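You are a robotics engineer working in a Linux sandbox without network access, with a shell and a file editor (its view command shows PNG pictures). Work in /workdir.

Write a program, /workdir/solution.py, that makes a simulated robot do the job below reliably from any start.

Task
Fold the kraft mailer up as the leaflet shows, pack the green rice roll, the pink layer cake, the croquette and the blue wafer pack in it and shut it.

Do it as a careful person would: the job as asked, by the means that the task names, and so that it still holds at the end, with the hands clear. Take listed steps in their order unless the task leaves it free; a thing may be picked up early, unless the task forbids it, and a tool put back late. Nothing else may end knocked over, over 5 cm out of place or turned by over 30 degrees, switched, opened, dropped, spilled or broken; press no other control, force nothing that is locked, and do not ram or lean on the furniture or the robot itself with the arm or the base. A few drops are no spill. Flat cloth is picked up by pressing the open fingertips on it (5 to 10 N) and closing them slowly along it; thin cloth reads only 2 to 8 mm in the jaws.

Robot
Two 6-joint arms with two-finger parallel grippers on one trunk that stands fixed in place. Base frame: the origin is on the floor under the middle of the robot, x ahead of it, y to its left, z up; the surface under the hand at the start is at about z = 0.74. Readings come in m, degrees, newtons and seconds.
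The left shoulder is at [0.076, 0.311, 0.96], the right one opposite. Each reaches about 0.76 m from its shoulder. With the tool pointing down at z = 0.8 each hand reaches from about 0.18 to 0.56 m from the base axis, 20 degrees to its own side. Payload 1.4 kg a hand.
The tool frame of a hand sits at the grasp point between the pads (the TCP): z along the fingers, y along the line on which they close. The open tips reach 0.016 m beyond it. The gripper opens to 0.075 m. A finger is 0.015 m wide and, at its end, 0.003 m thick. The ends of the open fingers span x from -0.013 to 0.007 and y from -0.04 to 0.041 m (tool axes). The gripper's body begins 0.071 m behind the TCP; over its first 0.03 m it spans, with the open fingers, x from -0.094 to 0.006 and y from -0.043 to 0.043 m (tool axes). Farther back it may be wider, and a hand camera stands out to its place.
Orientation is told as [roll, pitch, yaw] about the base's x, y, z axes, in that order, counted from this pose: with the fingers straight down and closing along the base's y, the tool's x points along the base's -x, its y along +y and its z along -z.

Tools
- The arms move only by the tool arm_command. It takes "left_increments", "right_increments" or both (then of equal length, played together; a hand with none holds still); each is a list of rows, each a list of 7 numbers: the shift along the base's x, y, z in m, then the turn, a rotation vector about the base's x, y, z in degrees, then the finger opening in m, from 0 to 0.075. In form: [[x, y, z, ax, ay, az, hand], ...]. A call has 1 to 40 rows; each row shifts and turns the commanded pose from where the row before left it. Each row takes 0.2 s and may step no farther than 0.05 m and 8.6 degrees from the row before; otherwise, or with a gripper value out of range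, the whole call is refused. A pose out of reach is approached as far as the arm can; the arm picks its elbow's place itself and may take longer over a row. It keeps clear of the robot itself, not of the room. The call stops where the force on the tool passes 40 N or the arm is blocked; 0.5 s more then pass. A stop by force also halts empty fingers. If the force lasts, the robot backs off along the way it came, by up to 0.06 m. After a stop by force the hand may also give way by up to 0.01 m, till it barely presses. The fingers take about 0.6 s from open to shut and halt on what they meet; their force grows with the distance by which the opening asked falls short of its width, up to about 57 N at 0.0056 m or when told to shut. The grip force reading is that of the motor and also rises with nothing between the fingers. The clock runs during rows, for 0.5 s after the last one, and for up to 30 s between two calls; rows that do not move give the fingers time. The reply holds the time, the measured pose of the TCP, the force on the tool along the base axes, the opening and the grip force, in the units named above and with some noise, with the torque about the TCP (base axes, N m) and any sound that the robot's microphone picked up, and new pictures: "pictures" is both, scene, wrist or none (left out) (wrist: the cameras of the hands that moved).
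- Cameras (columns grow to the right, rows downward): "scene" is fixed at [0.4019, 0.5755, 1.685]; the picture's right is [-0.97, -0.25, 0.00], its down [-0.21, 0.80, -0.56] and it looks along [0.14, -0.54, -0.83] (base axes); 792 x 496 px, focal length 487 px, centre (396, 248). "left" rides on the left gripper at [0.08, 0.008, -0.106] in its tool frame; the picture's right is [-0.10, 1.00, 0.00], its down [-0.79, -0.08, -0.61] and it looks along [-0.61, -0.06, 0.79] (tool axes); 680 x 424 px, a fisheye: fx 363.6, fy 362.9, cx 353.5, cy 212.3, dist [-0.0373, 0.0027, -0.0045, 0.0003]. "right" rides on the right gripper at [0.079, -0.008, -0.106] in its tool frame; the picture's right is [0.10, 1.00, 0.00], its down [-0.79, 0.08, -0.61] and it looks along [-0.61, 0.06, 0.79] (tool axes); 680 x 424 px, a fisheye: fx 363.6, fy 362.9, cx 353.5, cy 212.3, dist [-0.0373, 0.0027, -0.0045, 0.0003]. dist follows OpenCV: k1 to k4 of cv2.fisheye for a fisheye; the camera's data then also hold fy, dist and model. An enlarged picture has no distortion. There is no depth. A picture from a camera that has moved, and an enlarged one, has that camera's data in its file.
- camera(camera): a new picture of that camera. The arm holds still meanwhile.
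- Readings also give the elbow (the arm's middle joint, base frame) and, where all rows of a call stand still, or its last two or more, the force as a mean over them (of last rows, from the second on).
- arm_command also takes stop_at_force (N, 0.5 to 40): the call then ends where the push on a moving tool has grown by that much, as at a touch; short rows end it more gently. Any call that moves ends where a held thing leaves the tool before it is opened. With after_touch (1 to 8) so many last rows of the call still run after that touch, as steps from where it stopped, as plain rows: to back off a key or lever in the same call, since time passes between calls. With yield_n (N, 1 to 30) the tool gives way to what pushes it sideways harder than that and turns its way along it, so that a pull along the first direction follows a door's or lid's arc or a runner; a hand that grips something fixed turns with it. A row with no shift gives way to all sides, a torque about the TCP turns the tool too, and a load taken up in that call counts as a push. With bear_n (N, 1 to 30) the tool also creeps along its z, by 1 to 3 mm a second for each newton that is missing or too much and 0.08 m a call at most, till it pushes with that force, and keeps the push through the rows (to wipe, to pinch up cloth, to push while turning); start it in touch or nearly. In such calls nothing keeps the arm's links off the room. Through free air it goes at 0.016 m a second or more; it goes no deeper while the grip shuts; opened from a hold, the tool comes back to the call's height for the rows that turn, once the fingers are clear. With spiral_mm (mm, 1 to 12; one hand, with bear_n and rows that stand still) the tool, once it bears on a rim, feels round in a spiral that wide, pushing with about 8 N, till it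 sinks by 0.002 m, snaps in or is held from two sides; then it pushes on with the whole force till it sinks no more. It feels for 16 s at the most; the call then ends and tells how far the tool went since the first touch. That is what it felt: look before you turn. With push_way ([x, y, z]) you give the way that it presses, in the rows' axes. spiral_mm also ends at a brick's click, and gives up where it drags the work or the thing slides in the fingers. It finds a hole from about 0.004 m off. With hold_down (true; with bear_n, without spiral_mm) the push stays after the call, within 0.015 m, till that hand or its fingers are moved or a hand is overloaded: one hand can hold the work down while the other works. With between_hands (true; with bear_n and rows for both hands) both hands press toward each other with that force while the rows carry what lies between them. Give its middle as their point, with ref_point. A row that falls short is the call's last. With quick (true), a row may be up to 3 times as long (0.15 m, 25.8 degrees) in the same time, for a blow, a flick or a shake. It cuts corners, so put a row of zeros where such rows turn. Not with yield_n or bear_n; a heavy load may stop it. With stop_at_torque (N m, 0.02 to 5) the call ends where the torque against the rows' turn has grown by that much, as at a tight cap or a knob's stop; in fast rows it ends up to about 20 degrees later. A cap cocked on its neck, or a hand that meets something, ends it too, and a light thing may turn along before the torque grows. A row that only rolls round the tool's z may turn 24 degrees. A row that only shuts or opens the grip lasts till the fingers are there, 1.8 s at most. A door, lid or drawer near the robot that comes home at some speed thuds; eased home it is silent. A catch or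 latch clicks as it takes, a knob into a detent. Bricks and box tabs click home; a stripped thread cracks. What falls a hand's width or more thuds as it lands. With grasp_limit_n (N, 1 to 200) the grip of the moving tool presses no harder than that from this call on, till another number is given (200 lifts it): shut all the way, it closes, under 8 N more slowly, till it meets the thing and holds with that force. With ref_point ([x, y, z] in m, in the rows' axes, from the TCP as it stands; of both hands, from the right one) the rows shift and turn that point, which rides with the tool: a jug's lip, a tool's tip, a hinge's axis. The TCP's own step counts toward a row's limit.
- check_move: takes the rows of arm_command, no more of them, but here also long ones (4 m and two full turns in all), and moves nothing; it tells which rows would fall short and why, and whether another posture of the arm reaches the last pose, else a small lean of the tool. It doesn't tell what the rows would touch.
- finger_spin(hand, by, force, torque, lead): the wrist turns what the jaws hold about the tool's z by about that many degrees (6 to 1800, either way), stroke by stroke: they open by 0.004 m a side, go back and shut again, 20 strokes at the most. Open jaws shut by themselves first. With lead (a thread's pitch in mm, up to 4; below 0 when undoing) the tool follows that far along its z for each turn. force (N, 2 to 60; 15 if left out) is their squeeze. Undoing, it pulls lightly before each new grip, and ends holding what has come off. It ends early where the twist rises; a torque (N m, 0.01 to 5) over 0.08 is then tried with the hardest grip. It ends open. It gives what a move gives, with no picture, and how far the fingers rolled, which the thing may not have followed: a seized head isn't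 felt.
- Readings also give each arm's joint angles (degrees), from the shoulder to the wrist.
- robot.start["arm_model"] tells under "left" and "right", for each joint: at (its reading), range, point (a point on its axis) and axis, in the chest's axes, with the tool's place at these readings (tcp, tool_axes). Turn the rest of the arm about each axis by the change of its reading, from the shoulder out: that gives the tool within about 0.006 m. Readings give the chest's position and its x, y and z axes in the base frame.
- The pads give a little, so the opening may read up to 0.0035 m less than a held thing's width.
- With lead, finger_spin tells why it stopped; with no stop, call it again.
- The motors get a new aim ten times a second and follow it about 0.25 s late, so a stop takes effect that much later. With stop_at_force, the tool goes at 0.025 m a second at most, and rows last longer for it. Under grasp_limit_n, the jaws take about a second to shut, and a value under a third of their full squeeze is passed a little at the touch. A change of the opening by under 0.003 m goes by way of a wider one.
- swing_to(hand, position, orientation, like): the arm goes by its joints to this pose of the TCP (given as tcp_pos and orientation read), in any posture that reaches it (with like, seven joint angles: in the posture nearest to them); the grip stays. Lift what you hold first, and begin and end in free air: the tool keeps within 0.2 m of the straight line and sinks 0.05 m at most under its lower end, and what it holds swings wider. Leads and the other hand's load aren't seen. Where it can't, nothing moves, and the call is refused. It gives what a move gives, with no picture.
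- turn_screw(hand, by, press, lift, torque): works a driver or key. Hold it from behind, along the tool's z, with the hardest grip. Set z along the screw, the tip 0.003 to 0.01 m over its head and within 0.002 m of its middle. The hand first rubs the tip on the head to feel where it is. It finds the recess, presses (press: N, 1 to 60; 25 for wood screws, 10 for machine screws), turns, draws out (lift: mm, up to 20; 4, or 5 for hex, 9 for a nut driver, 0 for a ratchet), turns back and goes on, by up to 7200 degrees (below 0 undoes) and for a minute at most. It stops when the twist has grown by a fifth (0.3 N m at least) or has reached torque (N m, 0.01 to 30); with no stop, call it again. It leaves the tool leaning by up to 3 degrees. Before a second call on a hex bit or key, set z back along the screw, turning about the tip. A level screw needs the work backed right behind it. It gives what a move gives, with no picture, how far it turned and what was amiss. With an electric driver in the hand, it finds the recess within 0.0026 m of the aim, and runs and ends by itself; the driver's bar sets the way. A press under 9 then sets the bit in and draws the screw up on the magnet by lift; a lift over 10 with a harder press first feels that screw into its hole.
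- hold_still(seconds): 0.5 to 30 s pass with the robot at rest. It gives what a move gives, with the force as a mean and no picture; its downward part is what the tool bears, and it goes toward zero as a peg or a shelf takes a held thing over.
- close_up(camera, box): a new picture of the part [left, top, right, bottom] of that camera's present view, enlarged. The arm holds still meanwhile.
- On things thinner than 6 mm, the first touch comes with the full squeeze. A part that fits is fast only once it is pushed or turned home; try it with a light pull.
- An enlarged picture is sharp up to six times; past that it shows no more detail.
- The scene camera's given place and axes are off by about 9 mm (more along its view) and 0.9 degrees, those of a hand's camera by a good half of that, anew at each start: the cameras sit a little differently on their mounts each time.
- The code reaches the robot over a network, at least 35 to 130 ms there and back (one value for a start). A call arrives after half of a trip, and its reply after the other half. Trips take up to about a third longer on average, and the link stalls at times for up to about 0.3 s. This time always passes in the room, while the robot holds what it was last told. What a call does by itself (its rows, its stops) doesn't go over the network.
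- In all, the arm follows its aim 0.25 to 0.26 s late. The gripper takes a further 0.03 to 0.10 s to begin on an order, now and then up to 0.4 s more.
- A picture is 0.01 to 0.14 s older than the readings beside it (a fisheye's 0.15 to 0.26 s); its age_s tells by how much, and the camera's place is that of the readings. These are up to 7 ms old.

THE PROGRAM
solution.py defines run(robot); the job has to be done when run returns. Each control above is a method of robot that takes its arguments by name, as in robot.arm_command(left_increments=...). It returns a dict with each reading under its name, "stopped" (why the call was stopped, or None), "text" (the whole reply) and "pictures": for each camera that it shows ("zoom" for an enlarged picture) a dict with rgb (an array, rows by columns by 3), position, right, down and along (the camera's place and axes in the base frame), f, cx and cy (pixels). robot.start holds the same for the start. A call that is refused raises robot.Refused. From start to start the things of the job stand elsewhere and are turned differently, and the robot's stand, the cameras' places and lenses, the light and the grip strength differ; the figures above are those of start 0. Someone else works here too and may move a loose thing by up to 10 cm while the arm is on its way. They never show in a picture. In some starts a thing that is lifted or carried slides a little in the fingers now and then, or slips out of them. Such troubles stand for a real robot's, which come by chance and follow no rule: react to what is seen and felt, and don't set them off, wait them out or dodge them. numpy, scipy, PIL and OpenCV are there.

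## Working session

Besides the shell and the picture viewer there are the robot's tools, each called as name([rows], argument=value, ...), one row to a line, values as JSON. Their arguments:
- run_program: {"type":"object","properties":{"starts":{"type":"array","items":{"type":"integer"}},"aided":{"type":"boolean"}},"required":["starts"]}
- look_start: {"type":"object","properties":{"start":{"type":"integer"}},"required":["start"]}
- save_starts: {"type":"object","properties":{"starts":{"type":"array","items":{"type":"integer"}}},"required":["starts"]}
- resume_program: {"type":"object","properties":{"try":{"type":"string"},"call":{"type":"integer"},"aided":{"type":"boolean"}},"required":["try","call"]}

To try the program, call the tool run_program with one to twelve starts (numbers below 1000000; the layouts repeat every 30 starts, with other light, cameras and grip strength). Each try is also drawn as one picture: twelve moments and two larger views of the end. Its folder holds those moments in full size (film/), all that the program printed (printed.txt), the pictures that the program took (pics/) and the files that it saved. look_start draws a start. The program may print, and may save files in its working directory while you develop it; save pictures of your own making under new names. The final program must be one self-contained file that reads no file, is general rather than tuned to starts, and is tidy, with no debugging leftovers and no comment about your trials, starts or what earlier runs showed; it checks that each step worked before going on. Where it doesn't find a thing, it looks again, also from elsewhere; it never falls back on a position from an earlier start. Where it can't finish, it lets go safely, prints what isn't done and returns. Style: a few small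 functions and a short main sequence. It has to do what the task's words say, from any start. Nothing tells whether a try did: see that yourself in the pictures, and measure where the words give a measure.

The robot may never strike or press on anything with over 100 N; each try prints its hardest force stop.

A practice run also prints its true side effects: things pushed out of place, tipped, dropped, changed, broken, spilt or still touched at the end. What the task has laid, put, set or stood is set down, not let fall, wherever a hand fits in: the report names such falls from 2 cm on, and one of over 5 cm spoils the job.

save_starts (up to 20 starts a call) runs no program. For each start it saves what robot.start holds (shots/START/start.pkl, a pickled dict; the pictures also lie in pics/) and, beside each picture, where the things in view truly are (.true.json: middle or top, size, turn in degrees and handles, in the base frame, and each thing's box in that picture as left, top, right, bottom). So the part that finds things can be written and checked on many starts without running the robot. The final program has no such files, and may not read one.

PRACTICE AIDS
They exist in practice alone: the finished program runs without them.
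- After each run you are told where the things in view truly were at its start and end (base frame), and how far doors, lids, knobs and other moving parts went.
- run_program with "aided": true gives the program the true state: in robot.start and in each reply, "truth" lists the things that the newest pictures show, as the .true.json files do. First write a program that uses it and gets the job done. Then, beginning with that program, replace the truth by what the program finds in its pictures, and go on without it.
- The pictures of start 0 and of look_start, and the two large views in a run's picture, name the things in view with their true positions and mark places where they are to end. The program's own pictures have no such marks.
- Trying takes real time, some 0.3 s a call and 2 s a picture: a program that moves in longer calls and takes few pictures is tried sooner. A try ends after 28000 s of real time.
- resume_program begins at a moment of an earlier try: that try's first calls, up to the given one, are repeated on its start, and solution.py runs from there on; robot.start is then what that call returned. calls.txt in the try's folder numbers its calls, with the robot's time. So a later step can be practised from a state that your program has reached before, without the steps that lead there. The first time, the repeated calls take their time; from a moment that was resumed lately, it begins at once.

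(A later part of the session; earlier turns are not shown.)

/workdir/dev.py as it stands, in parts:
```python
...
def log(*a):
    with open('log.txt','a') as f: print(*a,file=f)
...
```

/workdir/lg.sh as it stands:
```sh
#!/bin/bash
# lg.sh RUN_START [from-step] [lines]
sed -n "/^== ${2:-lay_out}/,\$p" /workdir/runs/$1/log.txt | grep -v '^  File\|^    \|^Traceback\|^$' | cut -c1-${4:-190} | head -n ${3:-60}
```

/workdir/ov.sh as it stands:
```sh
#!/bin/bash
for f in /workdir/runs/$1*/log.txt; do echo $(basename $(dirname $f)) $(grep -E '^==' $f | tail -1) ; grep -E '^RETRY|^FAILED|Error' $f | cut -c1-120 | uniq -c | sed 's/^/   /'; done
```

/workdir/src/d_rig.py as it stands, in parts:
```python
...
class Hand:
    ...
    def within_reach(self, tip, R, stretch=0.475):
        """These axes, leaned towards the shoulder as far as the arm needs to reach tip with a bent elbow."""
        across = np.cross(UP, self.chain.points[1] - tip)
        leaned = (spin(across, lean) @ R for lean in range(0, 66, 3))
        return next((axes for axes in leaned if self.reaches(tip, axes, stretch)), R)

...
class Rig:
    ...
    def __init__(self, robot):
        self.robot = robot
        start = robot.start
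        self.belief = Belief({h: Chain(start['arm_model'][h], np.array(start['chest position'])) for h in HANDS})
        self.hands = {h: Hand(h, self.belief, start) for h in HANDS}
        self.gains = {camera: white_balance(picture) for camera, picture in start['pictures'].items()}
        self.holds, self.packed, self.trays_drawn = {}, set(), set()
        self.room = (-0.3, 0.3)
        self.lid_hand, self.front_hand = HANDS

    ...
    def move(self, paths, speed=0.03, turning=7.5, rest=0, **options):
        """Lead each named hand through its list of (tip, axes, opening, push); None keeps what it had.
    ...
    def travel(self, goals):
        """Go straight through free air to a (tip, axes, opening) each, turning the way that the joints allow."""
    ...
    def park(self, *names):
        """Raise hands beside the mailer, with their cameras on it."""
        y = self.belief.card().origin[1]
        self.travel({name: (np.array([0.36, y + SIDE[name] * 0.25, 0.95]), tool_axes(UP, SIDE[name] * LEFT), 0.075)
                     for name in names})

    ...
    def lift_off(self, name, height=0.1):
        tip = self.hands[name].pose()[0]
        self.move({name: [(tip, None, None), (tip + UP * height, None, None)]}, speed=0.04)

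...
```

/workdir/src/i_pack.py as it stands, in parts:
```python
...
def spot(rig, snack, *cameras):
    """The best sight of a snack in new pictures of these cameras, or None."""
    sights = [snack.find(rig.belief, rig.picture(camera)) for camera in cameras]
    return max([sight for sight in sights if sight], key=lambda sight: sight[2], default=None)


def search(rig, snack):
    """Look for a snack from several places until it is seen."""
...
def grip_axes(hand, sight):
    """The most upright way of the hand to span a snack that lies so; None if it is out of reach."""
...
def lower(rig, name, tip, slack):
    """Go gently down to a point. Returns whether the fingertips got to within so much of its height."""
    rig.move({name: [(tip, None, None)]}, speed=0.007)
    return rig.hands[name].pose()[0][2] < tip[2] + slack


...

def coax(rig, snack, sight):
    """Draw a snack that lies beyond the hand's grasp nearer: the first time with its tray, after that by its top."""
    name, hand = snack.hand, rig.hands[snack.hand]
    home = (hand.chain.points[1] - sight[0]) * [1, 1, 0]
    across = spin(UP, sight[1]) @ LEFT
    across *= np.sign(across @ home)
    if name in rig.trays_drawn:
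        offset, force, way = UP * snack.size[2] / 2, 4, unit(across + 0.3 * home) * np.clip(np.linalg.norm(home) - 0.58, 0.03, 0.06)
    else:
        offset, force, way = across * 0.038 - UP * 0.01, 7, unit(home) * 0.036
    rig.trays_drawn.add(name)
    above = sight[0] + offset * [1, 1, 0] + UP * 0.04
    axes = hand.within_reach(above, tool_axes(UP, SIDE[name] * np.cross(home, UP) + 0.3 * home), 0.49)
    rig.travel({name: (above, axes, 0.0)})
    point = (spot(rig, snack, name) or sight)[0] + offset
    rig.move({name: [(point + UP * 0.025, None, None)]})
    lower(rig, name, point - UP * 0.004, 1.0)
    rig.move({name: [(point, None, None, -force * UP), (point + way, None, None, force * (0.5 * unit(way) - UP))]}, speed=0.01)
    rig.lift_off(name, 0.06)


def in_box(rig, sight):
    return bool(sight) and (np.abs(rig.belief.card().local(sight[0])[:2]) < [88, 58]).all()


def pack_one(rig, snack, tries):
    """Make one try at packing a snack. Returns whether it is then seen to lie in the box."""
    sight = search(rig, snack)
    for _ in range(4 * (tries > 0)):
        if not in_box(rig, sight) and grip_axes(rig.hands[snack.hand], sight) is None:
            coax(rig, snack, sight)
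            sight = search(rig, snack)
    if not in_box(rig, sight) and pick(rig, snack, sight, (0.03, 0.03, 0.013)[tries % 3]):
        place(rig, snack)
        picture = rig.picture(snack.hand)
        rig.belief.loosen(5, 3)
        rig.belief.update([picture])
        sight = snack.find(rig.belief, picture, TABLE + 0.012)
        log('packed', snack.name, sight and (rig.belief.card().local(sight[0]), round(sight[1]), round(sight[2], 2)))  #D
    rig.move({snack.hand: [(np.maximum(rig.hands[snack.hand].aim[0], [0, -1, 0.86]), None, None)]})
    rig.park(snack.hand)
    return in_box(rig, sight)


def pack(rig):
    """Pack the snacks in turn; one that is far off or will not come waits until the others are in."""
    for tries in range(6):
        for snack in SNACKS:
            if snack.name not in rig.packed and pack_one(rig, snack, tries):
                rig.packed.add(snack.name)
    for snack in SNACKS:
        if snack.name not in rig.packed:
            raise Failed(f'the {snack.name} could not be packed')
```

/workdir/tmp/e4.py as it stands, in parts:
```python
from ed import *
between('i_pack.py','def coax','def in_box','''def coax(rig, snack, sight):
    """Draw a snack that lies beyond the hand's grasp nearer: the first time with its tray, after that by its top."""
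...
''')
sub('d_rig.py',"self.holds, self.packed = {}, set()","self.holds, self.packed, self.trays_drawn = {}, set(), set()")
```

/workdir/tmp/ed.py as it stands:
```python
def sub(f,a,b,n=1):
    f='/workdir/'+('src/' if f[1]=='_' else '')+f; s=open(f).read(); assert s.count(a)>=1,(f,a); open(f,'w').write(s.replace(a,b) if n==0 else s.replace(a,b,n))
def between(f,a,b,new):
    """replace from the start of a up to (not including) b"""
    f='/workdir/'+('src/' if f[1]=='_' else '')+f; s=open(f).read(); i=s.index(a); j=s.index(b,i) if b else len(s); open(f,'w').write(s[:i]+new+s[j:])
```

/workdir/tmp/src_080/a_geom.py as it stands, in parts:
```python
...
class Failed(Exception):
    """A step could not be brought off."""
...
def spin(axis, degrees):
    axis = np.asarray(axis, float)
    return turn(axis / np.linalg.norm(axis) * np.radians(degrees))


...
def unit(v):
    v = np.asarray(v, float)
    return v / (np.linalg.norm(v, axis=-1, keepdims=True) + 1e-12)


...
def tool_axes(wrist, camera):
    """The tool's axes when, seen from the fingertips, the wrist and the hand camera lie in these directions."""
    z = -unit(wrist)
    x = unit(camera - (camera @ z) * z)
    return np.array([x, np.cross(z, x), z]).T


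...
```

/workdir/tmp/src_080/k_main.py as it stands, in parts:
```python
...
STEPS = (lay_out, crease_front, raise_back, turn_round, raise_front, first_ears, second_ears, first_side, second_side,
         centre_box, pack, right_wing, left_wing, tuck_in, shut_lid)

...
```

View /workdir/tmp/v.png

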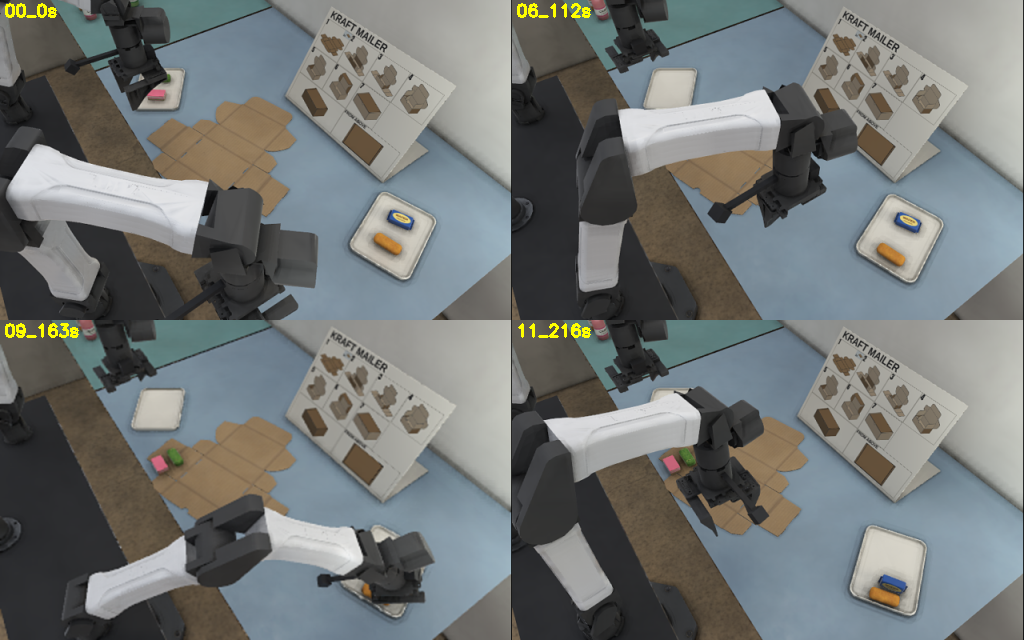

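```bash
cd /workdir/tmp; cp -r ../src src_083; python - <<'E'
from ed import *
between('i_pack.py','def coax(','def in_box(','''def slide(rig, name, point, axes, way, force):
    """Press the shut fingertips on a point and move them on by a way, with what lies under them."""
    rig.travel({name: (point + UP * 0.05, axes, 0.0)})
    rig.move({name: [(point + UP * 0.025, None, None)]})
    lower(rig, name, point - UP * 0.004, 1.0)
    rig.move({name: [(point, None, None, -force * UP), (point + way, None, None, force * (0.5 * unit(way) - UP))]}, speed=0.01)
    rig.lift_off(name, 0.06)


def coax(rig, snack, sight):
    """Draw a snack that lies beyond the hand's grasp nearer, with its tray or else by its top. Returns its new sight."""
    name, hand = snack.hand, rig.hands[snack.hand]
    home = (hand.chain.points[1] - sight[0]) * [1, 1, 0]
    way = unit(home) * np.clip(np.linalg.norm(home) - 0.545, 0.04, 0.08)
    axes = hand.within_reach(sight[0] + UP * 0.03, tool_axes(UP, SIDE[name] * np.cross(home, UP) + 0.3 * home), 0.49)
    rig.travel({name: (sight[0] + 0.03 * unit(home) + UP * 0.04, axes, 0.0)})
    middle, yaw, _ = spot(rig, snack, name) or sight
    beside = spin(UP, yaw) @ LEFT * 0.036
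    beside *= np.sign(beside @ home)
    slide(rig, name, middle + beside - UP * 0.01, axes, way, 7)
    sight = search(rig, snack)
    log('coax', snack.name, middle * 1000, way * 1000, sight[0] * 1000)  #D
    if (sight[0] - middle) @ way > 0.35 * way @ way:
        rig.strokes_back.append((name, middle + beside / 2 - UP * 0.01 + 0.8 * way, axes, -way, 7))
        return sight
    slide(rig, name, sight[0] + UP * snack.size[2] / 2, axes, 0.035 * unit(way), 4)
    return search(rig, snack)


def too_far(rig, snack, sight, spare):
    """Whether a snack would be beyond the hand's grasp if it lay so much farther from the shoulder."""
    hand = rig.hands[snack.hand]
    away = unit((sight[0] - hand.chain.points[1]) * [1, 1, 0])
    return not in_box(rig, sight) and grip_axes(hand, (sight[0] + spare * away, sight[1])) is None


''')
between('i_pack.py','    sight = search(rig, snack)\n    for _ in range(4 *','    if not in_box(rig, sight) and pick','''    sight = search(rig, snack)
    for _ in range(3 * (tries > 0)):
        if too_far(rig, snack, sight, 0.008 * tries):
            sight = coax(rig, snack, sight)
''')
sub('i_pack.py','''            raise Failed(f'the {snack.name} could not be packed')
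''','''            raise Failed(f'the {snack.name} could not be packed')


def return_trays(rig):
    """Slide a tray that was drawn nearer back to where it stood."""
    while rig.strokes_back:
        stroke = rig.strokes_back.pop()
        slide(rig, *stroke)
        rig.park(stroke[0])
''')
sub('d_rig.py','self.holds, self.packed, self.trays_drawn = {}, set(), set()','self.holds, self.packed, self.strokes_back = {}, set(), []')
sub('k_main.py','centre_box, pack, right_wing','centre_box, pack, return_trays, right_wing')
E
cd ..; cp tmp/stub.py solution.py; python -c "import dev"
```

```text
(no output)
```

run_program(starts=[23,29,0,11,22,25,21,27], aided=true)

```text
start 23: the program ran to its end; ended at 268 s after 143 calls; force stops 3, the hardest at 40 N; side effects: none; picture: runs/084_start23/film.png
truly, at the start (base frame, m): kraft mailer middle [0.456, -0.045, 0.741], turned -70.0 degrees; green rice roll middle [0.478, 0.355, 0.754], turned 150.0 degrees; kraft mailer inside top [0.459, -0.044, 0.742], turned -70.0 degrees; pink layer cake middle [0.434, 0.289, 0.754], turned 141.0 degrees; croquette middle [0.673, -0.494, 0.754], turned -72.0 degrees; blue wafer pack middle [0.748, -0.465, 0.753], turned -63.0 degrees; kraft mailer left front ear middle [0.335, 0.034, 0.741], turned to -0.0 degrees (shut 90.0, open 0.0); kraft mailer left inner wall middle [0.392, 0.133, 0.741], turned to 0.0 degrees (shut 90.0, open 0.0); kraft mailer left wall top middle [0.403, 0.102, 0.741], turned to 0.0 degrees (shut 90.0, open 0.0); kraft mailer left outer wall middle [0.414, 0.071, 0.741], turned to -0.0 degrees (shut 90.0, open 0.0); kraft mailer left back ear middle [0.499, 0.093, 0.741], turned to 0.0 degrees (shut 90.0, open 0.0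); kraft mailer front wall middle [0.372, -0.075, 0.741], turned to 0.0 degrees (shut 90.0, open 0.0); kraft mailer back wall middle [0.54, -0.015, 0.741], turned to -0.0 degrees (shut 90.0, open 0.0); snack tray middle [0.456, 0.322, 0.745], turned 146.0 degrees; kraft mailer left lid wing middle [0.588, 0.115, 0.741], turned to 0.0 degrees (shut 90.0, open 0.0); kraft mailer right front ear middle [0.412, -0.183, 0.741], turned to -0.0 degrees (shut 90.0, open 0.0)
truly, at the end (base frame, m): kraft mailer middle [0.439, -0.06, 0.741], turned -94.0 degrees; green rice roll middle [0.479, 0.358, 0.754], turned 152.0 degrees; kraft mailer inside top [0.443, -0.06, 0.742], turned -94.0 degrees; pink layer cake middle [0.436, 0.29, 0.754], turned 143.0 degrees; croquette middle [0.673, -0.494, 0.754], turned -72.0 degrees; blue wafer pack middle [0.748, -0.465, 0.753], turned -63.0 degrees; kraft mailer right lid wing middle [0.519, -0.173, 0.857], turned to 0.8 degrees (shut 90.0, open 0.0); kraft mailer right front ear middle [0.355, -0.169, 0.764], turned to 0.0 degrees (shut 90.0, open 0.0); kraft mailer right inner wall middle [0.425, -0.248, 0.741], turned to -0.1 degrees (shut 90.0, open 0.0); kraft mailer right wall top middle [0.428, -0.215, 0.741], turned to -0.1 degrees (shut 90.0, open 0.0); kraft mailer left front ear middle [0.371, 0.061, 0.764], turned to 0.3 degrees (shut 90.0, open 0.0); kraft mailer right outer wall middle [0.43, -0.182, 0.741], turned to 0.1 degrees (shut 90.0, open 0.0); kraft mailer left inner wall middle [0.453, 0.129, 0.741], turned to 0.0 degrees (shut 90.0, open 0.0); kraft mailer left lid wing middle [0.535, 0.041, 0.857], turned to 0.8 degrees (shut 90.0, open 0.0); kraft mailer right back ear middle [0.496, -0.179, 0.769],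 turned to -0.9 degrees (shut 90.0, open 0.0); kraft mailer left wall top middle [0.451, 0.096, 0.741], turned to -0.0 degrees (shut 90.0, open 0.0)
truly, parts that move: kraft mailer left front ear turns from 90 (shut) to 0 (open) degrees: -0 at the start, -0 to 0.4 on the way, 0.3 at the end; kraft mailer left inner wall turns from 90 (shut) to 0 (open) degrees: 0 at the start, 0 to 0.3 on the way, 0 at the end; kraft mailer left wall top turns from 90 (shut) to 0 (open) degrees: 0 at the start, 0 to 0.4 on the way, -0 at the end; kraft mailer left outer wall turns from 90 (shut) to 0 (open) degrees: -0 at the start, -0 to 0.5 on the way, 0 at the end; kraft mailer left back ear turns from 90 (shut) to 0 (open) degrees: 0 at the start, -14 to 1.2 on the way, -0.9 at the end; kraft mailer front wall turns from 90 (shut) to 0 (open) degrees: 0 at the start, -0.2 to 89.8 on the way, 51.4 at the end; kraft mailer back wall turns from 90 (shut) to 0 (open) degrees: -0 at the start, -1 to 144.9 on the way, 75.2 at the end; kraft mailer left lid wing turns from 90 (shut) to 0 (open) degrees: 0 at the start, 0 to 1.2 on the way, 0.8 at the end
FAILED raise_front a hand was stopped on its way

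start 29: the program ran to its end; ended at 257 s after 139 calls; force stops 3, the hardest at 40 N; side effects: none; picture: runs/084_start29/film.png
truly, at the start (base frame, m): kraft mailer middle [0.375, -0.038, 0.741], turned -103.0 degrees; green rice roll middle [0.408, 0.37, 0.754], turned 106.0 degrees; kraft mailer inside top [0.379, -0.039, 0.742], turned -103.0 degrees; pink layer cake middle [0.33, 0.353, 0.754], turned 97.0 degrees; croquette middle [0.596, -0.406, 0.754], turned -125.0 degrees; blue wafer pack middle [0.664, -0.449, 0.753], turned -116.0 degrees; kraft mailer left front ear middle [0.315, 0.093, 0.741], turned to -0.0 degrees (shut 90.0, open 0.0); kraft mailer left wall top middle [0.41, 0.114, 0.741], turned to 0.0 degrees (shut 90.0, open 0.0); kraft mailer left outer wall middle [0.402, 0.082, 0.741], turned to -0.0 degrees (shut 90.0, open 0.0); kraft mailer left inner wall middle [0.417, 0.146, 0.741], turned to 0.0 degrees (shut 90.0, open 0.0); kraft mailer front wall middle [0.289, -0.019, 0.741], turned to 0.0 degrees (shut 90.0, open 0.0); kraft mailer left back ear middle [0.486, 0.055, 0.741], turned to 0.0 degrees (shut 90.0, open 0.0); kraft mailer back wall middle [0.462, -0.058, 0.741], turned to -0.0 degrees (shut 90.0, open 0.0); snack tray middle [0.369, 0.361, 0.745], turned 102.0 degrees; kraft mailer right front ear middle [0.264, -0.131, 0.741], turned to -0.0 degrees (shut 90.0, open 0.0); kraft mailer right inner wall middle [0.333, -0.223, 0.741], turned to 0.0 degrees (shut 90.0, open 0.0)
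truly, at the end (base frame, m): kraft mailer middle [0.444, -0.017, 0.741], turned -89.0 degrees; green rice roll middle [0.408, 0.37, 0.754], turned 106.0 degrees; kraft mailer inside top [0.448, -0.017, 0.742], turned -89.0 degrees; pink layer cake middle [0.33, 0.353, 0.754], turned 97.0 degrees; croquette middle [0.596, -0.406, 0.754], turned -125.0 degrees; blue wafer pack middle [0.664, -0.449, 0.753], turned -116.0 degrees; kraft mailer right front ear middle [0.371, -0.134, 0.765], turned to 0.2 degrees (shut 90.0, open 0.0); kraft mailer right lid wing middle [0.536, -0.122, 0.857], turned to 0.6 degrees (shut 90.0, open 0.0); kraft mailer right inner wall middle [0.448, -0.206, 0.741], turned to -0.1 degrees (shut 90.0, open 0.0); kraft mailer left lid wing middle [0.531, 0.092, 0.857], turned to 0.6 degrees (shut 90.0, open 0.0); kraft mailer right wall top middle [0.447, -0.173, 0.741], turned to -0.1 degrees (shut 90.0, open 0.0); kraft mailer left front ear middle [0.366, 0.097, 0.765], turned to 0.0 degrees (shut 90.0, open 0.0); kraft mailer left inner wall middle [0.44, 0.172, 0.741], turned to -0.1 degrees (shut 90.0, open 0.0); snack tray middle [0.369, 0.361, 0.745], turned 102.0 degrees; kraft mailer right outer wall middle [0.446, -0.14, 0.741], turned to 0.3 degrees (shut 90.0, open 0.0); kraft mailer left wall top middle [0.44, 0.139, 0.741], turned to -0.1 degrees (shut 90.0, open 0.0)
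truly, parts that move: kraft mailer left front ear turns from 90 (shut) to 0 (open) degrees: -0 at the start, -0 to 0.1 on the way, 0 at the end; kraft mailer left wall top turns from 90 (shut) to 0 (open) degrees: 0 at the start, -0.1 to 0 on the way, -0.1 at the end; kraft mailer left outer wall turns from 90 (shut) to 0 (open) degrees: -0 at the start, -0 to 0.8 on the way, 0.1 at the end; kraft mailer left inner wall turns from 90 (shut) to 0 (open) degrees: 0 at the start, -0.1 to 0 on the way, -0.1 at the end; kraft mailer front wall turns from 90 (shut) to 0 (open) degrees: 0 at the start, 0 to 90.7 on the way, 53.1 at the end; kraft mailer left back ear turns from 90 (shut) to 0 (open) degrees: 0 at the start, -1.4 to 1.4 on the way, -1.3 at the end; kraft mailer back wall turns from 90 (shut) to 0 (open) degrees: -0 at the start, -0.1 to 145.1 on the way, 74.6 at the end; kraft mailer right front ear turns from 90 (shut) to 0 (open) degrees: -0 at the start, -0 to 0.3 on the way, 0.2 at the end
FAILED raise_front a hand was stopped on its way

start 0: the program ran to its end; ended at 243 s after 130 calls; force stops 3, the hardest at 41 N; side effects: none; picture: runs/084_start0/film.png
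truly, at the start (base frame, m): kraft mailer middle [0.464, -0.024, 0.741], turned 63.0 degrees; green rice roll middle [0.519, 0.379, 0.754], turned -67.0 degrees; kraft mailer inside top [0.461, -0.022, 0.742], turned 63.0 degrees; pink layer cake middle [0.595, 0.405, 0.754], turned -76.0 degrees; croquette middle [0.605, -0.408, 0.754], turned 52.0 degrees; blue wafer pack middle [0.539, -0.363, 0.753], turned 61.0 degrees; kraft mailer left wall top middle [0.394, -0.163, 0.741], turned to 0.0 degrees (shut 90.0, open 0.0); kraft mailer left inner wall middle [0.379, -0.193, 0.741], turned to 0.0 degrees (shut 90.0, open 0.0); kraft mailer left outer wall middle [0.409, -0.134, 0.741], turned to -0.0 degrees (shut 90.0, open 0.0); kraft mailer left back ear middle [0.335, -0.087, 0.741], turned to 0.0 degrees (shut 90.0, open 0.0); kraft mailer left front ear middle [0.491, -0.166, 0.741], turned to -0.0 degrees (shut 90.0, open 0.0); kraft mailer left lid wing middle [0.257, -0.039, 0.741], turned to 0.0 degrees (shut 90.0, open 0.0); kraft mailer back wall middle [0.385, 0.016, 0.741], turned to -0.0 degrees (shut 90.0, open 0.0); kraft mailer front wall middle [0.544, -0.064, 0.741], turned to 0.0 degrees (shut 90.0, open 0.0); kraft mailer lid middle [0.306, 0.056, 0.741], turned to -0.0 degrees (shut 90.0, open 0.0); snack tray middle [0.557, 0.392, 0.745], turned -71.0 degrees
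truly, at the end (base frame, m): kraft mailer middle [0.444, 0.013, 0.741], turned -90.0 degrees; green rice roll middle [0.519, 0.379, 0.754], turned -67.0 degrees; kraft mailer inside top [0.448, 0.013, 0.742], turned -90.0 degrees; pink layer cake middle [0.595, 0.405, 0.754], turned -76.0 degrees; croquette middle [0.605, -0.408, 0.754], turned 52.0 degrees; blue wafer pack middle [0.539, -0.363, 0.753], turned 61.0 degrees; kraft mailer left front ear middle [0.369, 0.129, 0.764], turned to 0.3 degrees (shut 90.0, open 0.0); kraft mailer left lid wing middle [0.541, 0.119, 0.855], turned to 0.5 degrees (shut 90.0, open 0.0); kraft mailer left inner wall middle [0.445, 0.202, 0.741], turned to -0.0 degrees (shut 90.0, open 0.0); kraft mailer left wall top middle [0.445, 0.169, 0.741], turned to -0.1 degrees (shut 90.0, open 0.0); kraft mailer right inner wall middle [0.443, -0.176, 0.741], turned to -0.0 degrees (shut 90.0, open 0.0); kraft mailer right front ear middle [0.367, -0.101, 0.764], turned to 0.2 degrees (shut 90.0, open 0.0); kraft mailer left outer wall middle [0.445, 0.136, 0.741], turned to 0.1 degrees (shut 90.0, open 0.0); kraft mailer right wall top middle [0.443, -0.143, 0.741], turned to -0.0 degrees (shut 90.0, open 0.0); kraft mailer right lid wing middle [0.54, -0.094, 0.855], turned to 0.5 degrees (shut 90.0, open 0.0); kraft mailer left back ear middle [0.512, 0.128, 0.769], turned to -0.9 degrees (shut 90.0, open 0.0)
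truly, parts that move: kraft mailer left wall top turns from 90 (shut) to 0 (open) degrees: 0 at the start, -0.1 to 0 on the way, -0.1 at the end; kraft mailer left inner wall turns from 90 (shut) to 0 (open) degrees: 0 at the start, 0 to 0 on the way, -0 at the end; kraft mailer left outer wall turns from 90 (shut) to 0 (open) degrees: -0 at the start, -0.1 to 0.4 on the way, 0.1 at the end; kraft mailer left back ear turns from 90 (shut) to 0 (open) degrees: 0 at the start, -6.4 to 1.2 on the way, -0.9 at the end; kraft mailer left front ear turns from 90 (shut) to 0 (open) degrees: -0 at the start, -0 to 0.4 on the way, 0.3 at the end; kraft mailer left lid wing turns from 90 (shut) to 0 (open) degrees: 0 at the start, 0 to 0.6 on the way, 0.5 at the end; kraft mailer back wall turns from 90 (shut) to 0 (open) degrees: -0 at the start, -0.9 to 141.1 on the way, 71.3 at the end; kraft mailer front wall turns from 90 (shut) to 0 (open) degrees: 0 at the start, 0 to 92.4 on the way, 52.3 at the end
FAILED raise_front a hand was stopped on its way

start 11: the program ran to its end; ended at 636 s after 417 calls; force stops 0; side effects: none; picture: runs/084_start11/film.png
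truly, at the start (base frame, m): kraft mailer middle [0.358, 0.036, 0.741], turned -78.0 degrees; green rice roll middle [0.494, 0.461, 0.754], turned 170.0 degrees; kraft mailer inside top [0.362, 0.037, 0.742], turned -78.0 degrees; pink layer cake middle [0.475, 0.384, 0.754], turned 161.0 degrees; croquette middle [0.291, -0.329, 0.754], turned -32.0 degrees; blue wafer pack middle [0.33, -0.259, 0.753], turned -23.0 degrees; kraft mailer right front ear middle [0.295, -0.095, 0.741], turned to -0.0 degrees (shut 90.0, open 0.0); kraft mailer front wall middle [0.271, 0.018, 0.741], turned to 0.0 degrees (shut 90.0, open 0.0); kraft mailer left wall top middle [0.326, 0.189, 0.741], turned to 0.0 degrees (shut 90.0, open 0.0); kraft mailer left inner wall middle [0.32, 0.221, 0.741], turned to 0.0 degrees (shut 90.0, open 0.0); kraft mailer right outer wall middle [0.382, -0.085, 0.741], turned to -0.0 degrees (shut 90.0, open 0.0); kraft mailer left outer wall middle [0.333, 0.156, 0.741], turned to -0.0 degrees (shut 90.0, open 0.0); kraft mailer right wall top middle [0.389, -0.117, 0.741], turned to 0.0 degrees (shut 90.0, open 0.0); kraft mailer left back ear middle [0.42, 0.166, 0.741], turned to 0.0 degrees (shut 90.0, open 0.0); kraft mailer right inner wall middle [0.395, -0.15, 0.741], turned to 0.0 degrees (shut 90.0, open 0.0); kraft mailer left front ear middle [0.249, 0.131, 0.741], turned to -0.0 degrees (shut 90.0, open 0.0)
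truly, at the end (base frame, m): kraft mailer right wall top middle [0.442, -0.047, 0.803], turned to 89.4 degrees (shut 90.0, open 0.0); snack tray middle [0.311, -0.298, 0.745], turned -28.0 degrees; kraft mailer left wall top middle [0.455, 0.132, 0.803], turned to 87.3 degrees (shut 90.0, open 0.0); kraft mailer right outer wall middle [0.442, -0.049, 0.772], turned to 89.6 degrees (shut 90.0, open 0.0); kraft mailer right inner wall middle [0.442, -0.044, 0.773], turned to 90.0 degrees (shut 90.0, open 0.0); kraft mailer left outer wall middle [0.455, 0.134, 0.772], turned to 89.6 degrees (shut 90.0, open 0.0); kraft mailer left inner wall middle [0.454, 0.129, 0.773], turned to 92.0 degrees (shut 90.0, open 0.0); snack tray middle [0.485, 0.423, 0.745], turned 166.0 degrees; kraft mailer lid middle [0.448, 0.042, 0.801], turned to 91.0 degrees (shut 90.0, open 0.0); kraft mailer front wall middle [0.39, 0.047, 0.772], turned to 88.6 degrees (shut 90.0, open 0.0); kraft mailer tuck flap middle [0.392, 0.046, 0.771], turned to 88.5 degrees (shut 90.0, open 0.0)
truly, parts that move: kraft mailer right front ear turns from 90 (shut) to 0 (open) degrees: -0 at the start, -81 to 172 on the way, 89.5 at the end; kraft mailer front wall turns from 90 (shut) to 0 (open) degrees: 0 at the start, 0 to 164.7 on the way, 88.6 at the end; kraft mailer left wall top turns from 90 (shut) to 0 (open) degrees: 0 at the start, -0.1 to 88.2 on the way, 87.3 at the end; kraft mailer left inner wall turns from 90 (shut) to 0 (open) degrees: 0 at the start, 0 to 108.5 on the way, 92 at the end; kraft mailer right outer wall turns from 90 (shut) to 0 (open) degrees: -0 at the start, -0 to 89.9 on the way, 89.6 at the end; kraft mailer left outer wall turns from 90 (shut) to 0 (open)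 degrees: -0 at the start, -0 to 89.9 on the way, 89.6 at the end; kraft mailer right wall top turns from 90 (shut) to 0 (open) degrees: 0 at the start, 0 to 97.8 on the way, 89.4 at the end; kraft mailer left back ear turns from 90 (shut) to 0 (open) degrees: 0 at the start, -17.7 to 172 on the way, 89.5 at the end
DONE

start 22: the program ran to its end; ended at 278 s after 147 calls; force stops 3, the hardest at 43 N; side effects: none; picture: runs/084_start22/film.png
truly, at the start (base frame, m): kraft mailer middle [0.468, 0.099, 0.741], turned -78.0 degrees; green rice roll middle [0.594, 0.393, 0.754], turned -104.0 degrees; kraft mailer inside top [0.472, 0.1, 0.742], turned -78.0 degrees; pink layer cake middle [0.67, 0.368, 0.754], turned -113.0 degrees; croquette middle [0.533, -0.3, 0.754], turned 156.0 degrees; blue wafer pack middle [0.504, -0.375, 0.753], turned 165.0 degrees; snack tray middle [0.519, -0.337, 0.745], turned 159.0 degrees; kraft mailer left inner wall middle [0.43, 0.285, 0.741], turned to 0.0 degrees (shut 90.0, open 0.0); kraft mailer left wall top middle [0.437, 0.253, 0.741], turned to 0.0 degrees (shut 90.0, open 0.0); kraft mailer left front ear middle [0.359, 0.195, 0.741], turned to -0.0 degrees (shut 90.0, open 0.0); kraft mailer left outer wall middle [0.444, 0.22, 0.741], turned to -0.0 degrees (shut 90.0, open 0.0)
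truly, at the end (base frame, m): kraft mailer middle [0.449, 0.043, 0.741], turned -93.0 degrees; green rice roll middle [0.594, 0.393, 0.754], turned -104.0 degrees; kraft mailer inside top [0.453, 0.042, 0.742], turned -93.0 degrees; pink layer cake middle [0.67, 0.368, 0.754], turned -113.0 degrees; croquette middle [0.533, -0.3, 0.754], turned 156.0 degrees; blue wafer pack middle [0.504, -0.375, 0.753], turned 165.0 degrees; kraft mailer left front ear middle [0.381, 0.162, 0.765], turned to 0.1 degrees (shut 90.0, open 0.0); kraft mailer left lid wing middle [0.544, 0.144, 0.857], turned to 0.3 degrees (shut 90.0, open 0.0); kraft mailer right inner wall middle [0.439, -0.146, 0.741], turned to -0.0 degrees (shut 90.0, open 0.0); kraft mailer right front ear middle [0.368, -0.068, 0.765], turned to 0.2 degrees (shut 90.0, open 0.0); kraft mailer left inner wall middle [0.46, 0.231, 0.741], turned to -0.1 degrees (shut 90.0, open 0.0); kraft mailer right lid wing middle [0.532, -0.069, 0.857], turned to 0.4 degrees (shut 90.0, open 0.0); kraft mailer left wall top middle [0.458, 0.199, 0.741], turned to -0.1 degrees (shut 90.0, open 0.0); kraft mailer right wall top middle [0.44, -0.113, 0.741], turned to -0.0 degrees (shut 90.0, open 0.0); kraft mailer left outer wall middle [0.456, 0.165, 0.741], turned to 0.1 degrees (shut 90.0, open 0.0); kraft mailer right outer wall middle [0.442, -0.08, 0.741], turned to 0.0 degrees (shut 90.0, open 0.0)
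truly, parts that move: kraft mailer left inner wall turns from 90 (shut) to 0 (open) degrees: 0 at the start, -0.1 to 0 on the way, -0.1 at the end; kraft mailer left wall top turns from 90 (shut) to 0 (open) degrees: 0 at the start, -0.1 to 0 on the way, -0.1 at the end; kraft mailer left front ear turns from 90 (shut) to 0 (open) degrees: -0 at the start, -0 to 0.1 on the way, 0.1 at the end; kraft mailer left outer wall turns from 90 (shut) to 0 (open) degrees: -0 at the start, -0 to 0.5 on the way, 0.1 at the end; kraft mailer left back ear turns from 90 (shut) to 0 (open) degrees: 0 at the start, -8.7 to 0.6 on the way, -0.9 at the end; kraft mailer front wall turns from 90 (shut) to 0 (open) degrees: 0 at the start, 0 to 91.7 on the way, 54.9 at the end; kraft mailer right inner wall turns from 90 (shut) to 0 (open) degrees: 0 at the start, 0 to 0 on the way, -0 at the end; kraft mailer back wall turns from 90 (shut) to 0 (open) degrees: -0 at the start, -1 to 142.3 on the way, 73.7 at the end
FAILED raise_front a hand was stopped on its way

start 25: the program ran to its end; ended at 451 s after 266 calls; force stops 0; side effects: none; picture: runs/084_start25/film.png
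truly, at the start (base frame, m): kraft mailer middle [0.343, -0.188, 0.741], turned 104.0 degrees; green rice roll middle [0.517, 0.177, 0.754], turned 75.0 degrees; kraft mailer inside top [0.34, -0.189, 0.742], turned 104.0 degrees; pink layer cake middle [0.442, 0.203, 0.754], turned 66.0 degrees; croquette middle [0.345, -0.514, 0.754], turned -125.0 degrees; blue wafer pack middle [0.413, -0.557, 0.753], turned -116.0 degrees; kraft mailer left back ear middle [0.286, -0.32, 0.741], turned to 0.0 degrees (shut 90.0, open 0.0); kraft mailer left inner wall middle [0.389, -0.371, 0.741], turned to 0.0 degrees (shut 90.0, open 0.0); kraft mailer left wall top middle [0.381, -0.339, 0.741], turned to -0.0 degrees (shut 90.0, open 0.0); kraft mailer left outer wall middle [0.373, -0.307, 0.741], turned to -0.0 degrees (shut 90.0, open 0.0); kraft mailer left lid wing middle [0.196, -0.334, 0.741], turned to 0.0 degrees (shut 90.0, open 0.0); snack tray middle [0.379, -0.535, 0.745], turned -122.0 degrees; kraft mailer back wall middle [0.257, -0.209, 0.741], turned to -0.0 degrees (shut 90.0, open 0.0); kraft mailer left front ear middle [0.456, -0.278, 0.741], turned to -0.0 degrees (shut 90.0, open 0.0); kraft mailer lid middle [0.172, -0.23, 0.741], turned to -0.0 degrees (shut 90.0, open 0.0); snack tray middle [0.48, 0.19, 0.745], turned 71.0 degrees
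truly, at the end (base frame, m): kraft mailer middle [0.371, -0.237, 0.741], turned -108.0 degrees; green rice roll middle [0.517, 0.177, 0.754], turned 75.0 degrees; kraft mailer inside top [0.375, -0.238, 0.742], turned -108.0 degrees; pink layer cake middle [0.442, 0.203, 0.754], turned 66.0 degrees; croquette middle [0.34, -0.527, 0.754], turned -120.0 degrees; blue wafer pack middle [0.41, -0.565, 0.753], turned -111.0 degrees; kraft mailer right front ear middle [0.315, -0.31, 0.77], turned to 94.6 degrees (shut 90.0, open 0.0); kraft mailer front wall middle [0.317, -0.219, 0.772], turned to 91.5 degrees (shut 90.0, open 0.0); kraft mailer right lid wing middle [0.42, -0.364, 0.859], turned to 0.6 degrees (shut 90.0, open 0.0); kraft mailer lid middle [0.452, -0.262, 0.857], turned to -0.3 degrees (shut 90.0, open 0.0); kraft mailer left inner wall middle [0.406, -0.127, 0.817], turned to 77.5 degrees (shut 90.0, open 0.0); kraft mailer tuck flap middle [0.472, -0.268, 0.939], turned to -1.0 degrees (shut 90.0, open 0.0); kraft mailer right back ear middle [0.383, -0.33, 0.776], turned to 98.0 degrees (shut 90.0, open 0.0); kraft mailer left wall top middle [0.411, -0.11, 0.791], turned to 0.8 degrees (shut 90.0, open 0.0); kraft mailer right outer wall middle [0.334, -0.354, 0.744], turned to 3.6 degrees (shut 90.0, open 0.0); kraft mailer right wall top middle [0.324, -0.386, 0.746], turned to 1.6 degrees (shut 90.0, open 0.0)
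truly, parts that move: kraft mailer left back ear turns from 90 (shut) to 0 (open) degrees: 0 at the start, -22.4 to 165.5 on the way, 96.9 at the end; kraft mailer left inner wall turns from 90 (shut) to 0 (open) degrees: 0 at the start, 0 to 131 on the way, 77.5 at the end; kraft mailer left wall top turns from 90 (shut) to 0 (open) degrees: -0 at the start, -11.7 to 56.5 on the way, 0.8 at the end; kraft mailer left outer wall turns from 90 (shut) to 0 (open) degrees: -0 at the start, -0 to 90.4 on the way, 51.2 at the end; kraft mailer left lid wing turns from 90 (shut) to 0 (open) degrees: 0 at the start, -1.4 to 1 on the way, -0.6 at the end; kraft mailer back wall turns from 90 (shut) to 0 (open) degrees: -0 at the start, -0 to 147.3 on the way, 76.9 at the end; kraft mailer left front ear turns from 90 (shut) to 0 (open) degrees: -0 at the start, -79.4 to 172 on the way, 94.3 at the end; kraft mailer lid turns from 90 (shut) to 0 (open) degrees: -0 at the start, -12.1 to 5.4 on the way, -0.3 at the end
FAILED first_side the tabs of the left wall did not click home

start 21: the program ran to its end; ended at 258 s after 142 calls; force stops 3, the hardest at 40 N; side effects: none; picture: runs/084_start21/film.png
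truly, at the start (base frame, m): kraft mailer middle [0.446, 0.03, 0.741], turned -120.0 degrees; green rice roll middle [0.52, 0.483, 0.754], turned 141.0 degrees; kraft mailer inside top [0.45, 0.028, 0.742], turned -120.0 degrees; pink layer cake middle [0.466, 0.424, 0.754], turned 132.0 degrees; croquette middle [0.7, -0.339, 0.754], turned 124.0 degrees; blue wafer pack middle [0.636, -0.387, 0.753], turned 133.0 degrees; kraft mailer left front ear middle [0.428, 0.174, 0.741], turned to -0.0 degrees (shut 90.0, open 0.0); kraft mailer front wall middle [0.369, 0.074, 0.741], turned to 0.0 degrees (shut 90.0, open 0.0); kraft mailer left outer wall middle [0.508, 0.137, 0.741], turned to -0.0 degrees (shut 90.0, open 0.0); kraft mailer left wall top middle [0.524, 0.166, 0.741], turned to 0.0 degrees (shut 90.0, open 0.0); kraft mailer left inner wall middle [0.541, 0.194, 0.741], turned to 0.0 degrees (shut 90.0, open 0.0); kraft mailer right front ear middle [0.313, -0.026, 0.741], turned to -0.0 degrees (shut 90.0, open 0.0); kraft mailer left back ear middle [0.579, 0.086, 0.741], turned to 0.0 degrees (shut 90.0, open 0.0); kraft mailer right outer wall middle [0.385, -0.076, 0.741], turned to -0.0 degrees (shut 90.0, open 0.0); kraft mailer back wall middle [0.523, -0.014, 0.741], turned to -0.0 degrees (shut 90.0, open 0.0); kraft mailer right wall top middle [0.368, -0.105, 0.741], turned to 0.0 degrees (shut 90.0, open 0.0)
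truly, at the end (base frame, m): kraft mailer middle [0.47, -0.029, 0.741], turned -95.0 degrees; green rice roll middle [0.52, 0.483, 0.754], turned 141.0 degrees; kraft mailer inside top [0.474, -0.029, 0.742], turned -95.0 degrees; pink layer cake middle [0.466, 0.424, 0.754], turned 132.0 degrees; croquette middle [0.7, -0.339, 0.754], turned 124.0 degrees; blue wafer pack middle [0.636, -0.387, 0.753], turned 133.0 degrees; kraft mailer right front ear middle [0.385, -0.137, 0.765], turned to 0.2 degrees (shut 90.0, open 0.0); kraft mailer right inner wall middle [0.453, -0.217, 0.742], turned to 0.2 degrees (shut 90.0, open 0.0); kraft mailer right lid wing middle [0.55, -0.144, 0.857], turned to 0.7 degrees (shut 90.0, open 0.0); kraft mailer right wall top middle [0.456, -0.185, 0.742], turned to 0.3 degrees (shut 90.0, open 0.0); kraft mailer left front ear middle [0.405, 0.092, 0.765], turned to 0.3 degrees (shut 90.0, open 0.0); kraft mailer right outer wall middle [0.459, -0.152, 0.741], turned to 0.4 degrees (shut 90.0, open 0.0); kraft mailer right back ear middle [0.525, -0.15, 0.769], turned to -0.8 degrees (shut 90.0, open 0.0); kraft mailer left inner wall middle [0.487, 0.159, 0.741], turned to -0.0 degrees (shut 90.0, open 0.0); kraft mailer left lid wing middle [0.569, 0.069, 0.857], turned to 0.8 degrees (shut 90.0, open 0.0); kraft mailer left wall top middle [0.484, 0.127, 0.741], turned to 0.0 degrees (shut 90.0, open 0.0)
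truly, parts that move: kraft mailer left front ear turns from 90 (shut) to 0 (open) degrees: -0 at the start, -0 to 0.4 on the way, 0.3 at the end; kraft mailer front wall turns from 90 (shut) to 0 (open) degrees: 0 at the start, 0 to 91.2 on the way, 54.1 at the end; kraft mailer left outer wall turns from 90 (shut) to 0 (open) degrees: -0 at the start, -0 to 0.5 on the way, 0 at the end; kraft mailer left wall top turns from 90 (shut) to 0 (open) degrees: 0 at the start, -0.1 to 0 on the way, 0 at the end; kraft mailer left inner wall turns from 90 (shut) to 0 (open) degrees: 0 at the start, -0.1 to 0 on the way, -0 at the end; kraft mailer right front ear turns from 90 (shut) to 0 (open) degrees: -0 at the start, -0 to 0.2 on the way, 0.2 at the end; kraft mailer left back ear turns from 90 (shut) to 0 (open) degrees: 0 at the start, -14.4 to 1.1 on the way, -0.8 at the end; kraft mailer right outer wall turns from 90 (shut) to 0 (open) degrees: -0 at the start, -0.5 to 1.8 on the way, 0.4 at the end
FAILED raise_front a hand was stopped on its way

start 27: the program ran to its end; ended at 263 s after 151 calls; force stops 0; side effects: none; picture: runs/084_start27/film.png
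truly, at the start (base frame, m): kraft mailer middle [0.353, -0.127, 0.741], turned -105.0 degrees; green rice roll middle [0.494, 0.23, 0.754], turned 62.0 degrees; kraft mailer inside top [0.357, -0.128, 0.742], turned -105.0 degrees; pink layer cake middle [0.426, 0.273, 0.754], turned 53.0 degrees; croquette middle [0.434, -0.468, 0.754], turned -102.0 degrees; blue wafer pack middle [0.513, -0.481, 0.753], turned -93.0 degrees; snack tray middle [0.46, 0.251, 0.745], turned 58.0 degrees; kraft mailer right inner wall middle [0.303, -0.309, 0.741], turned to 0.0 degrees (shut 90.0, open 0.0); guava juice bottle middle [0.35, 0.74, 0.794], turned -115.0 degrees; kraft mailer right wall top middle [0.312, -0.278, 0.741], turned to 0.0 degrees (shut 90.0, open 0.0); snack tray middle [0.473, -0.474, 0.745], turned -99.0 degrees; kraft mailer right outer wall middle [0.321, -0.246, 0.741], turned to -0.0 degrees (shut 90.0, open 0.0); kraft mailer right front ear middle [0.238, -0.215, 0.741], turned to -0.0 degrees (shut 90.0, open 0.0); kraft mailer right back ear middle [0.407, -0.261, 0.741], turned to 0.0 degrees (shut 90.0, open 0.0); mango juice bottle middle [0.35, 0.82, 0.794], turned -90.0 degrees; melon juice bottle middle [0.44, 0.82, 0.794], turned -140.0 degrees
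truly, at the end (base frame, m): kraft mailer middle [0.393, -0.198, 0.741], turned -124.0 degrees; green rice roll middle [0.494, 0.23, 0.754], turned 62.0 degrees; kraft mailer inside top [0.396, -0.2, 0.742], turned -124.0 degrees; pink layer cake middle [0.426, 0.273, 0.754], turned 53.0 degrees; croquette middle [0.428, -0.491, 0.754], turned -95.0 degrees; blue wafer pack middle [0.507, -0.493, 0.753], turned -85.0 degrees; kraft mailer right lid wing middle [0.405, -0.335, 0.858], turned to 0.7 degrees (shut 90.0, open 0.0); kraft mailer right back ear middle [0.383, -0.33, 0.77], turned to -0.8 degrees (shut 90.0, open 0.0); kraft mailer tuck flap middle [0.482, -0.258, 0.939], turned to -1.2 degrees (shut 90.0, open 0.0); kraft mailer left front ear middle [0.393, -0.059, 0.763], turned to 0.1 degrees (shut 90.0, open 0.0); kraft mailer right inner wall middle [0.287, -0.354, 0.741], turned to -0.0 degrees (shut 90.0, open 0.0); kraft mailer lid middle [0.465, -0.246, 0.856], turned to -0.2 degrees (shut 90.0, open 0.0); snack tray middle [0.467, -0.492, 0.745], turned -91.0 degrees; kraft mailer right wall top middle [0.306, -0.327, 0.741], turned to -0.1 degrees (shut 90.0, open 0.0); kraft mailer right outer wall middle [0.324, -0.3, 0.741], turned to 0.1 degrees (shut 90.0, open 0.0); kraft mailer left inner wall middle [0.499, -0.041, 0.742], turned to -0.0 degrees (shut 90.0, open 0.0)
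truly, parts that move: kraft mailer right inner wall turns from 90 (shut) to 0 (open) degrees: 0 at the start, 0 to 0 on the way, -0 at the end; kraft mailer right wall top turns from 90 (shut) to 0 (open) degrees: 0 at the start, -0.2 to 0 on the way, -0.1 at the end; kraft mailer right outer wall turns from 90 (shut) to 0 (open) degrees: -0 at the start, -0 to 0.2 on the way, 0.1 at the end; kraft mailer right front ear turns from 90 (shut) to 0 (open) degrees: -0 at the start, -0 to 0.3 on the way, 0.3 at the end; kraft mailer right back ear turns from 90 (shut) to 0 (open) degrees: 0 at the start, -13.3 to 0.6 on the way, -0.8 at the end; kraft mailer right lid wing turns from 90 (shut) to 0 (open) degrees: 0 at the start, 0 to 0.9 on the way, 0.7 at the end; kraft mailer back wall turns from 90 (shut) to 0 (open) degrees: -0 at the start, -0 to 144.6 on the way, 76.3 at the end; kraft mailer lid turns from 90 (shut) to 0 (open) degrees: -0 at the start, -14.4 to 5.6 on the way, -0.2 at the end
FAILED raise_front the right fingers landed on an edge
```

```bash
cd /workdir; ./ov.sh 084; for s in 0 29 27; do ./lg.sh 084_start$s raise_front 22 220; done
```

```text
084_start0 == raise_front 72
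         3 RETRY raise_front a hand was stopped on its way
         1 FAILED a hand was stopped on its way
084_start11 == end 417
         1 RETRY turn_round the right hand missed the panel that it was to pinch
084_start21 == raise_front 80
         3 RETRY raise_front a hand was stopped on its way
         1 FAILED a hand was stopped on its way
084_start22 == raise_front 88
         3 RETRY raise_front a hand was stopped on its way
         1 FAILED a hand was stopped on its way
084_start23 == raise_front 88
         3 RETRY raise_front a hand was stopped on its way
         1 FAILED a hand was stopped on its way
084_start25 == first_side 155
         1 RETRY raise_front a hand could not get to where it is needed
         3 RETRY first_side the tabs of the left wall did not click home
         1 FAILED the tabs of the left wall did not click home
084_start27 == raise_front 112
         1 RETRY turn_round the mailer could not be turned round
         1 RETRY raise_front the right fingers landed on an edge
         1 RETRY raise_front a hand could not get to where it is needed
         1 RETRY raise_front the right fingers landed on an edge
         1 FAILED the right fingers landed on an edge
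084_start29 == raise_front 80
         3 RETRY raise_front a hand was stopped on its way
         1 FAILED a hand was stopped on its way
== raise_front 72
74 l123 0.99 E(449,-2,-75) T-E(9,0,-1) front 48/48
take left front [-3.4  0.7  0.1]
79 r214 0.98 E(425,3,-90) T-E(10,-0,-1) front 88/90
  ! 81 stopped in row 2 (right hand): the force on the tool passed its limit at 40 N (the reading 
RETRY raise_front a hand was stopped on its way
90 l211 r211 s186 0.60>0.90 JUMP {'x': 38, 'front': -38} E(454,14,-92) T-E(7,-1,-1)
92 l173 0.99 E(453,14,-92) T-E(8,-1,-1) front 50/51
take left front [1.2 1.8 4.4]
97 r235 1.00 E(426,1,-89) T-E(7,-2,-1) front 89/90
  ! 101 stopped in row 5 (right hand): the force on the tool passed its limit at 41 N (the reading 
RETRY raise_front a hand was stopped on its way
110 l215 r177 s166 0.82>0.93 JUMP {'front': -38} E(433,18,-90) T-E(8,-2,-0)
112 l175 0.99 E(432,18,-90) T-E(9,-2,0) front 52/53 back 72/72
take left front [-0.3  0.5  0.4]
117 r223 1.00 E(425,-1,-90) T-E(8,-2,-0) front 89/90
  ! 121 stopped in row 3 (right hand): the force on the tool passed its limit at 40 N (the reading 
RETRY raise_front a hand was stopped on its way
130 l198 r188 s175 0.83>0.93 JUMP {'front': -38} E(436,16,-90) T-E(8,-3,-0)
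FAILED a hand was stopped on its way
== raise_front 80
82 r141 0.98 E(441,8,254) T-E(3,-7,-0) front 48/49
take right front [-1.6  0.5  0.6]
87 l205 1.00 E(424,-2,270) T-E(3,-6,-1) front 88/90
  ! 92 stopped in row 9 (right hand): the force on the tool passed its limit at 40 N (the reading 
RETRY raise_front a hand was stopped on its way
101 l64 r45 s60 0.63 E(431,-3,267) T-E(27,-13,8)
103 r70 0.89 E(431,-3,268) T-E(27,-13,7) front 53/90 back 76/73
take right front [ 1.4 -2.4  0.3]
108 l217 0.99 E(430,-22,270) T-E(1,-2,-1) front 87/89
  ! 109  left hand out of reach, approached as far as the arm can: row 7 (row 7: the arm would meet the other arm; short by 0.006 m and 1.0
  ! 110 stopped in row 2 (left hand): the force on the tool passed its limit at 40 N (the readings 
RETRY raise_front a hand was stopped on its way
119 l183 r187 s145 0.53>0.76 JUMP {'x': 30, 'y': -30, 'front': -30} E(455,-47,266) T-E(1,-3,-0)
121 r142 0.98 E(454,-46,266) T-E(2,-4,-0) front 53/54
take right front [-2.5 -2.5  4.2]
126 l217 0.99 E(425,-6,270) T-E(2,-2,-1) front 88/90
  ! 130 stopped in row 5 (left hand): the force on the tool passed its limit at 40 N (the readings 
RETRY raise_front a hand was stopped on its way
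139 l73 r37 s101 0.66 E(419,-5,263) T-E(25,-12,8)
FAILED a hand was stopped on its way
== raise_front 112
  ! 113  right hand out of reach, approached as far as the arm can: row 9 (row 9: the arm would meet the robot's body; short by 0.024 m and
114 r160 1.00 E(398,-191,-124) T-E(-5,-7,0) front 49/49
  ! 115  right hand out of reach, approached as far as the arm can: row 1 (row 1: the arm would meet the robot's body; short by 0.009 m and
  ! 116  right hand out of reach, approached as far as the arm can: row 3 (row 3: the arm would meet the robot's body; short by 0.009 m and
take right front [  6.6  -7.4 -27.9]
RETRY raise_front the right fingers landed on an edge
  ! 120  right hand out of reach, approached as far as the arm can: row 4 (row 4: the arm would meet the robot's body; short by 0.012 m and
125 l183 r184 s228 0.93 E(402,-194,-123) T-E(-9,-4,-1)
  ! 126  right hand out of reach, approached as far as the arm can: row 9 (row 9: the arm would meet the robot's body; short by 0.024 m and
127 r159 0.99 E(399,-194,-124) T-E(-6,-4,0)
  ! 128  right hand out of reach, approached as far as the arm can: row 1 (row 1: the arm would meet the robot's body; short by 0.013 m and
  ! 129  right hand out of reach, approached as far as the arm can: row 3 (row 3: the arm would meet the robot's body; short by 0.015 m and
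RETRY raise_front a hand could not get to where it is needed
  ! 133  right hand out of reach, approached as far as the arm can: row 3 (row 3: the arm would meet the robot's body; short by 0.005 m and
138 l170 r188 s229 0.93 E(400,-196,-124) T-E(-7,-2,-0)
  ! 139  right hand out of reach, approached as far as the arm can: row 9 (row 9: the arm would meet the robot's body; short by 0.003 m and
140 r165 0.99 E(398,-195,-124) T-E(-5,-3,0)
  ! 141  right hand out of reach, approached as far as the arm can: row 1 (row 1: the arm would meet the robot's body; short by 0.011 m and
  ! 142  right hand out of reach, approached as far as the arm can: row 3 (row 3: the arm would meet the robot's body; short by 0.013 m and
take right front [  6.   -6.8 -31.4]
RETRY raise_front the right fingers landed on an edge
```

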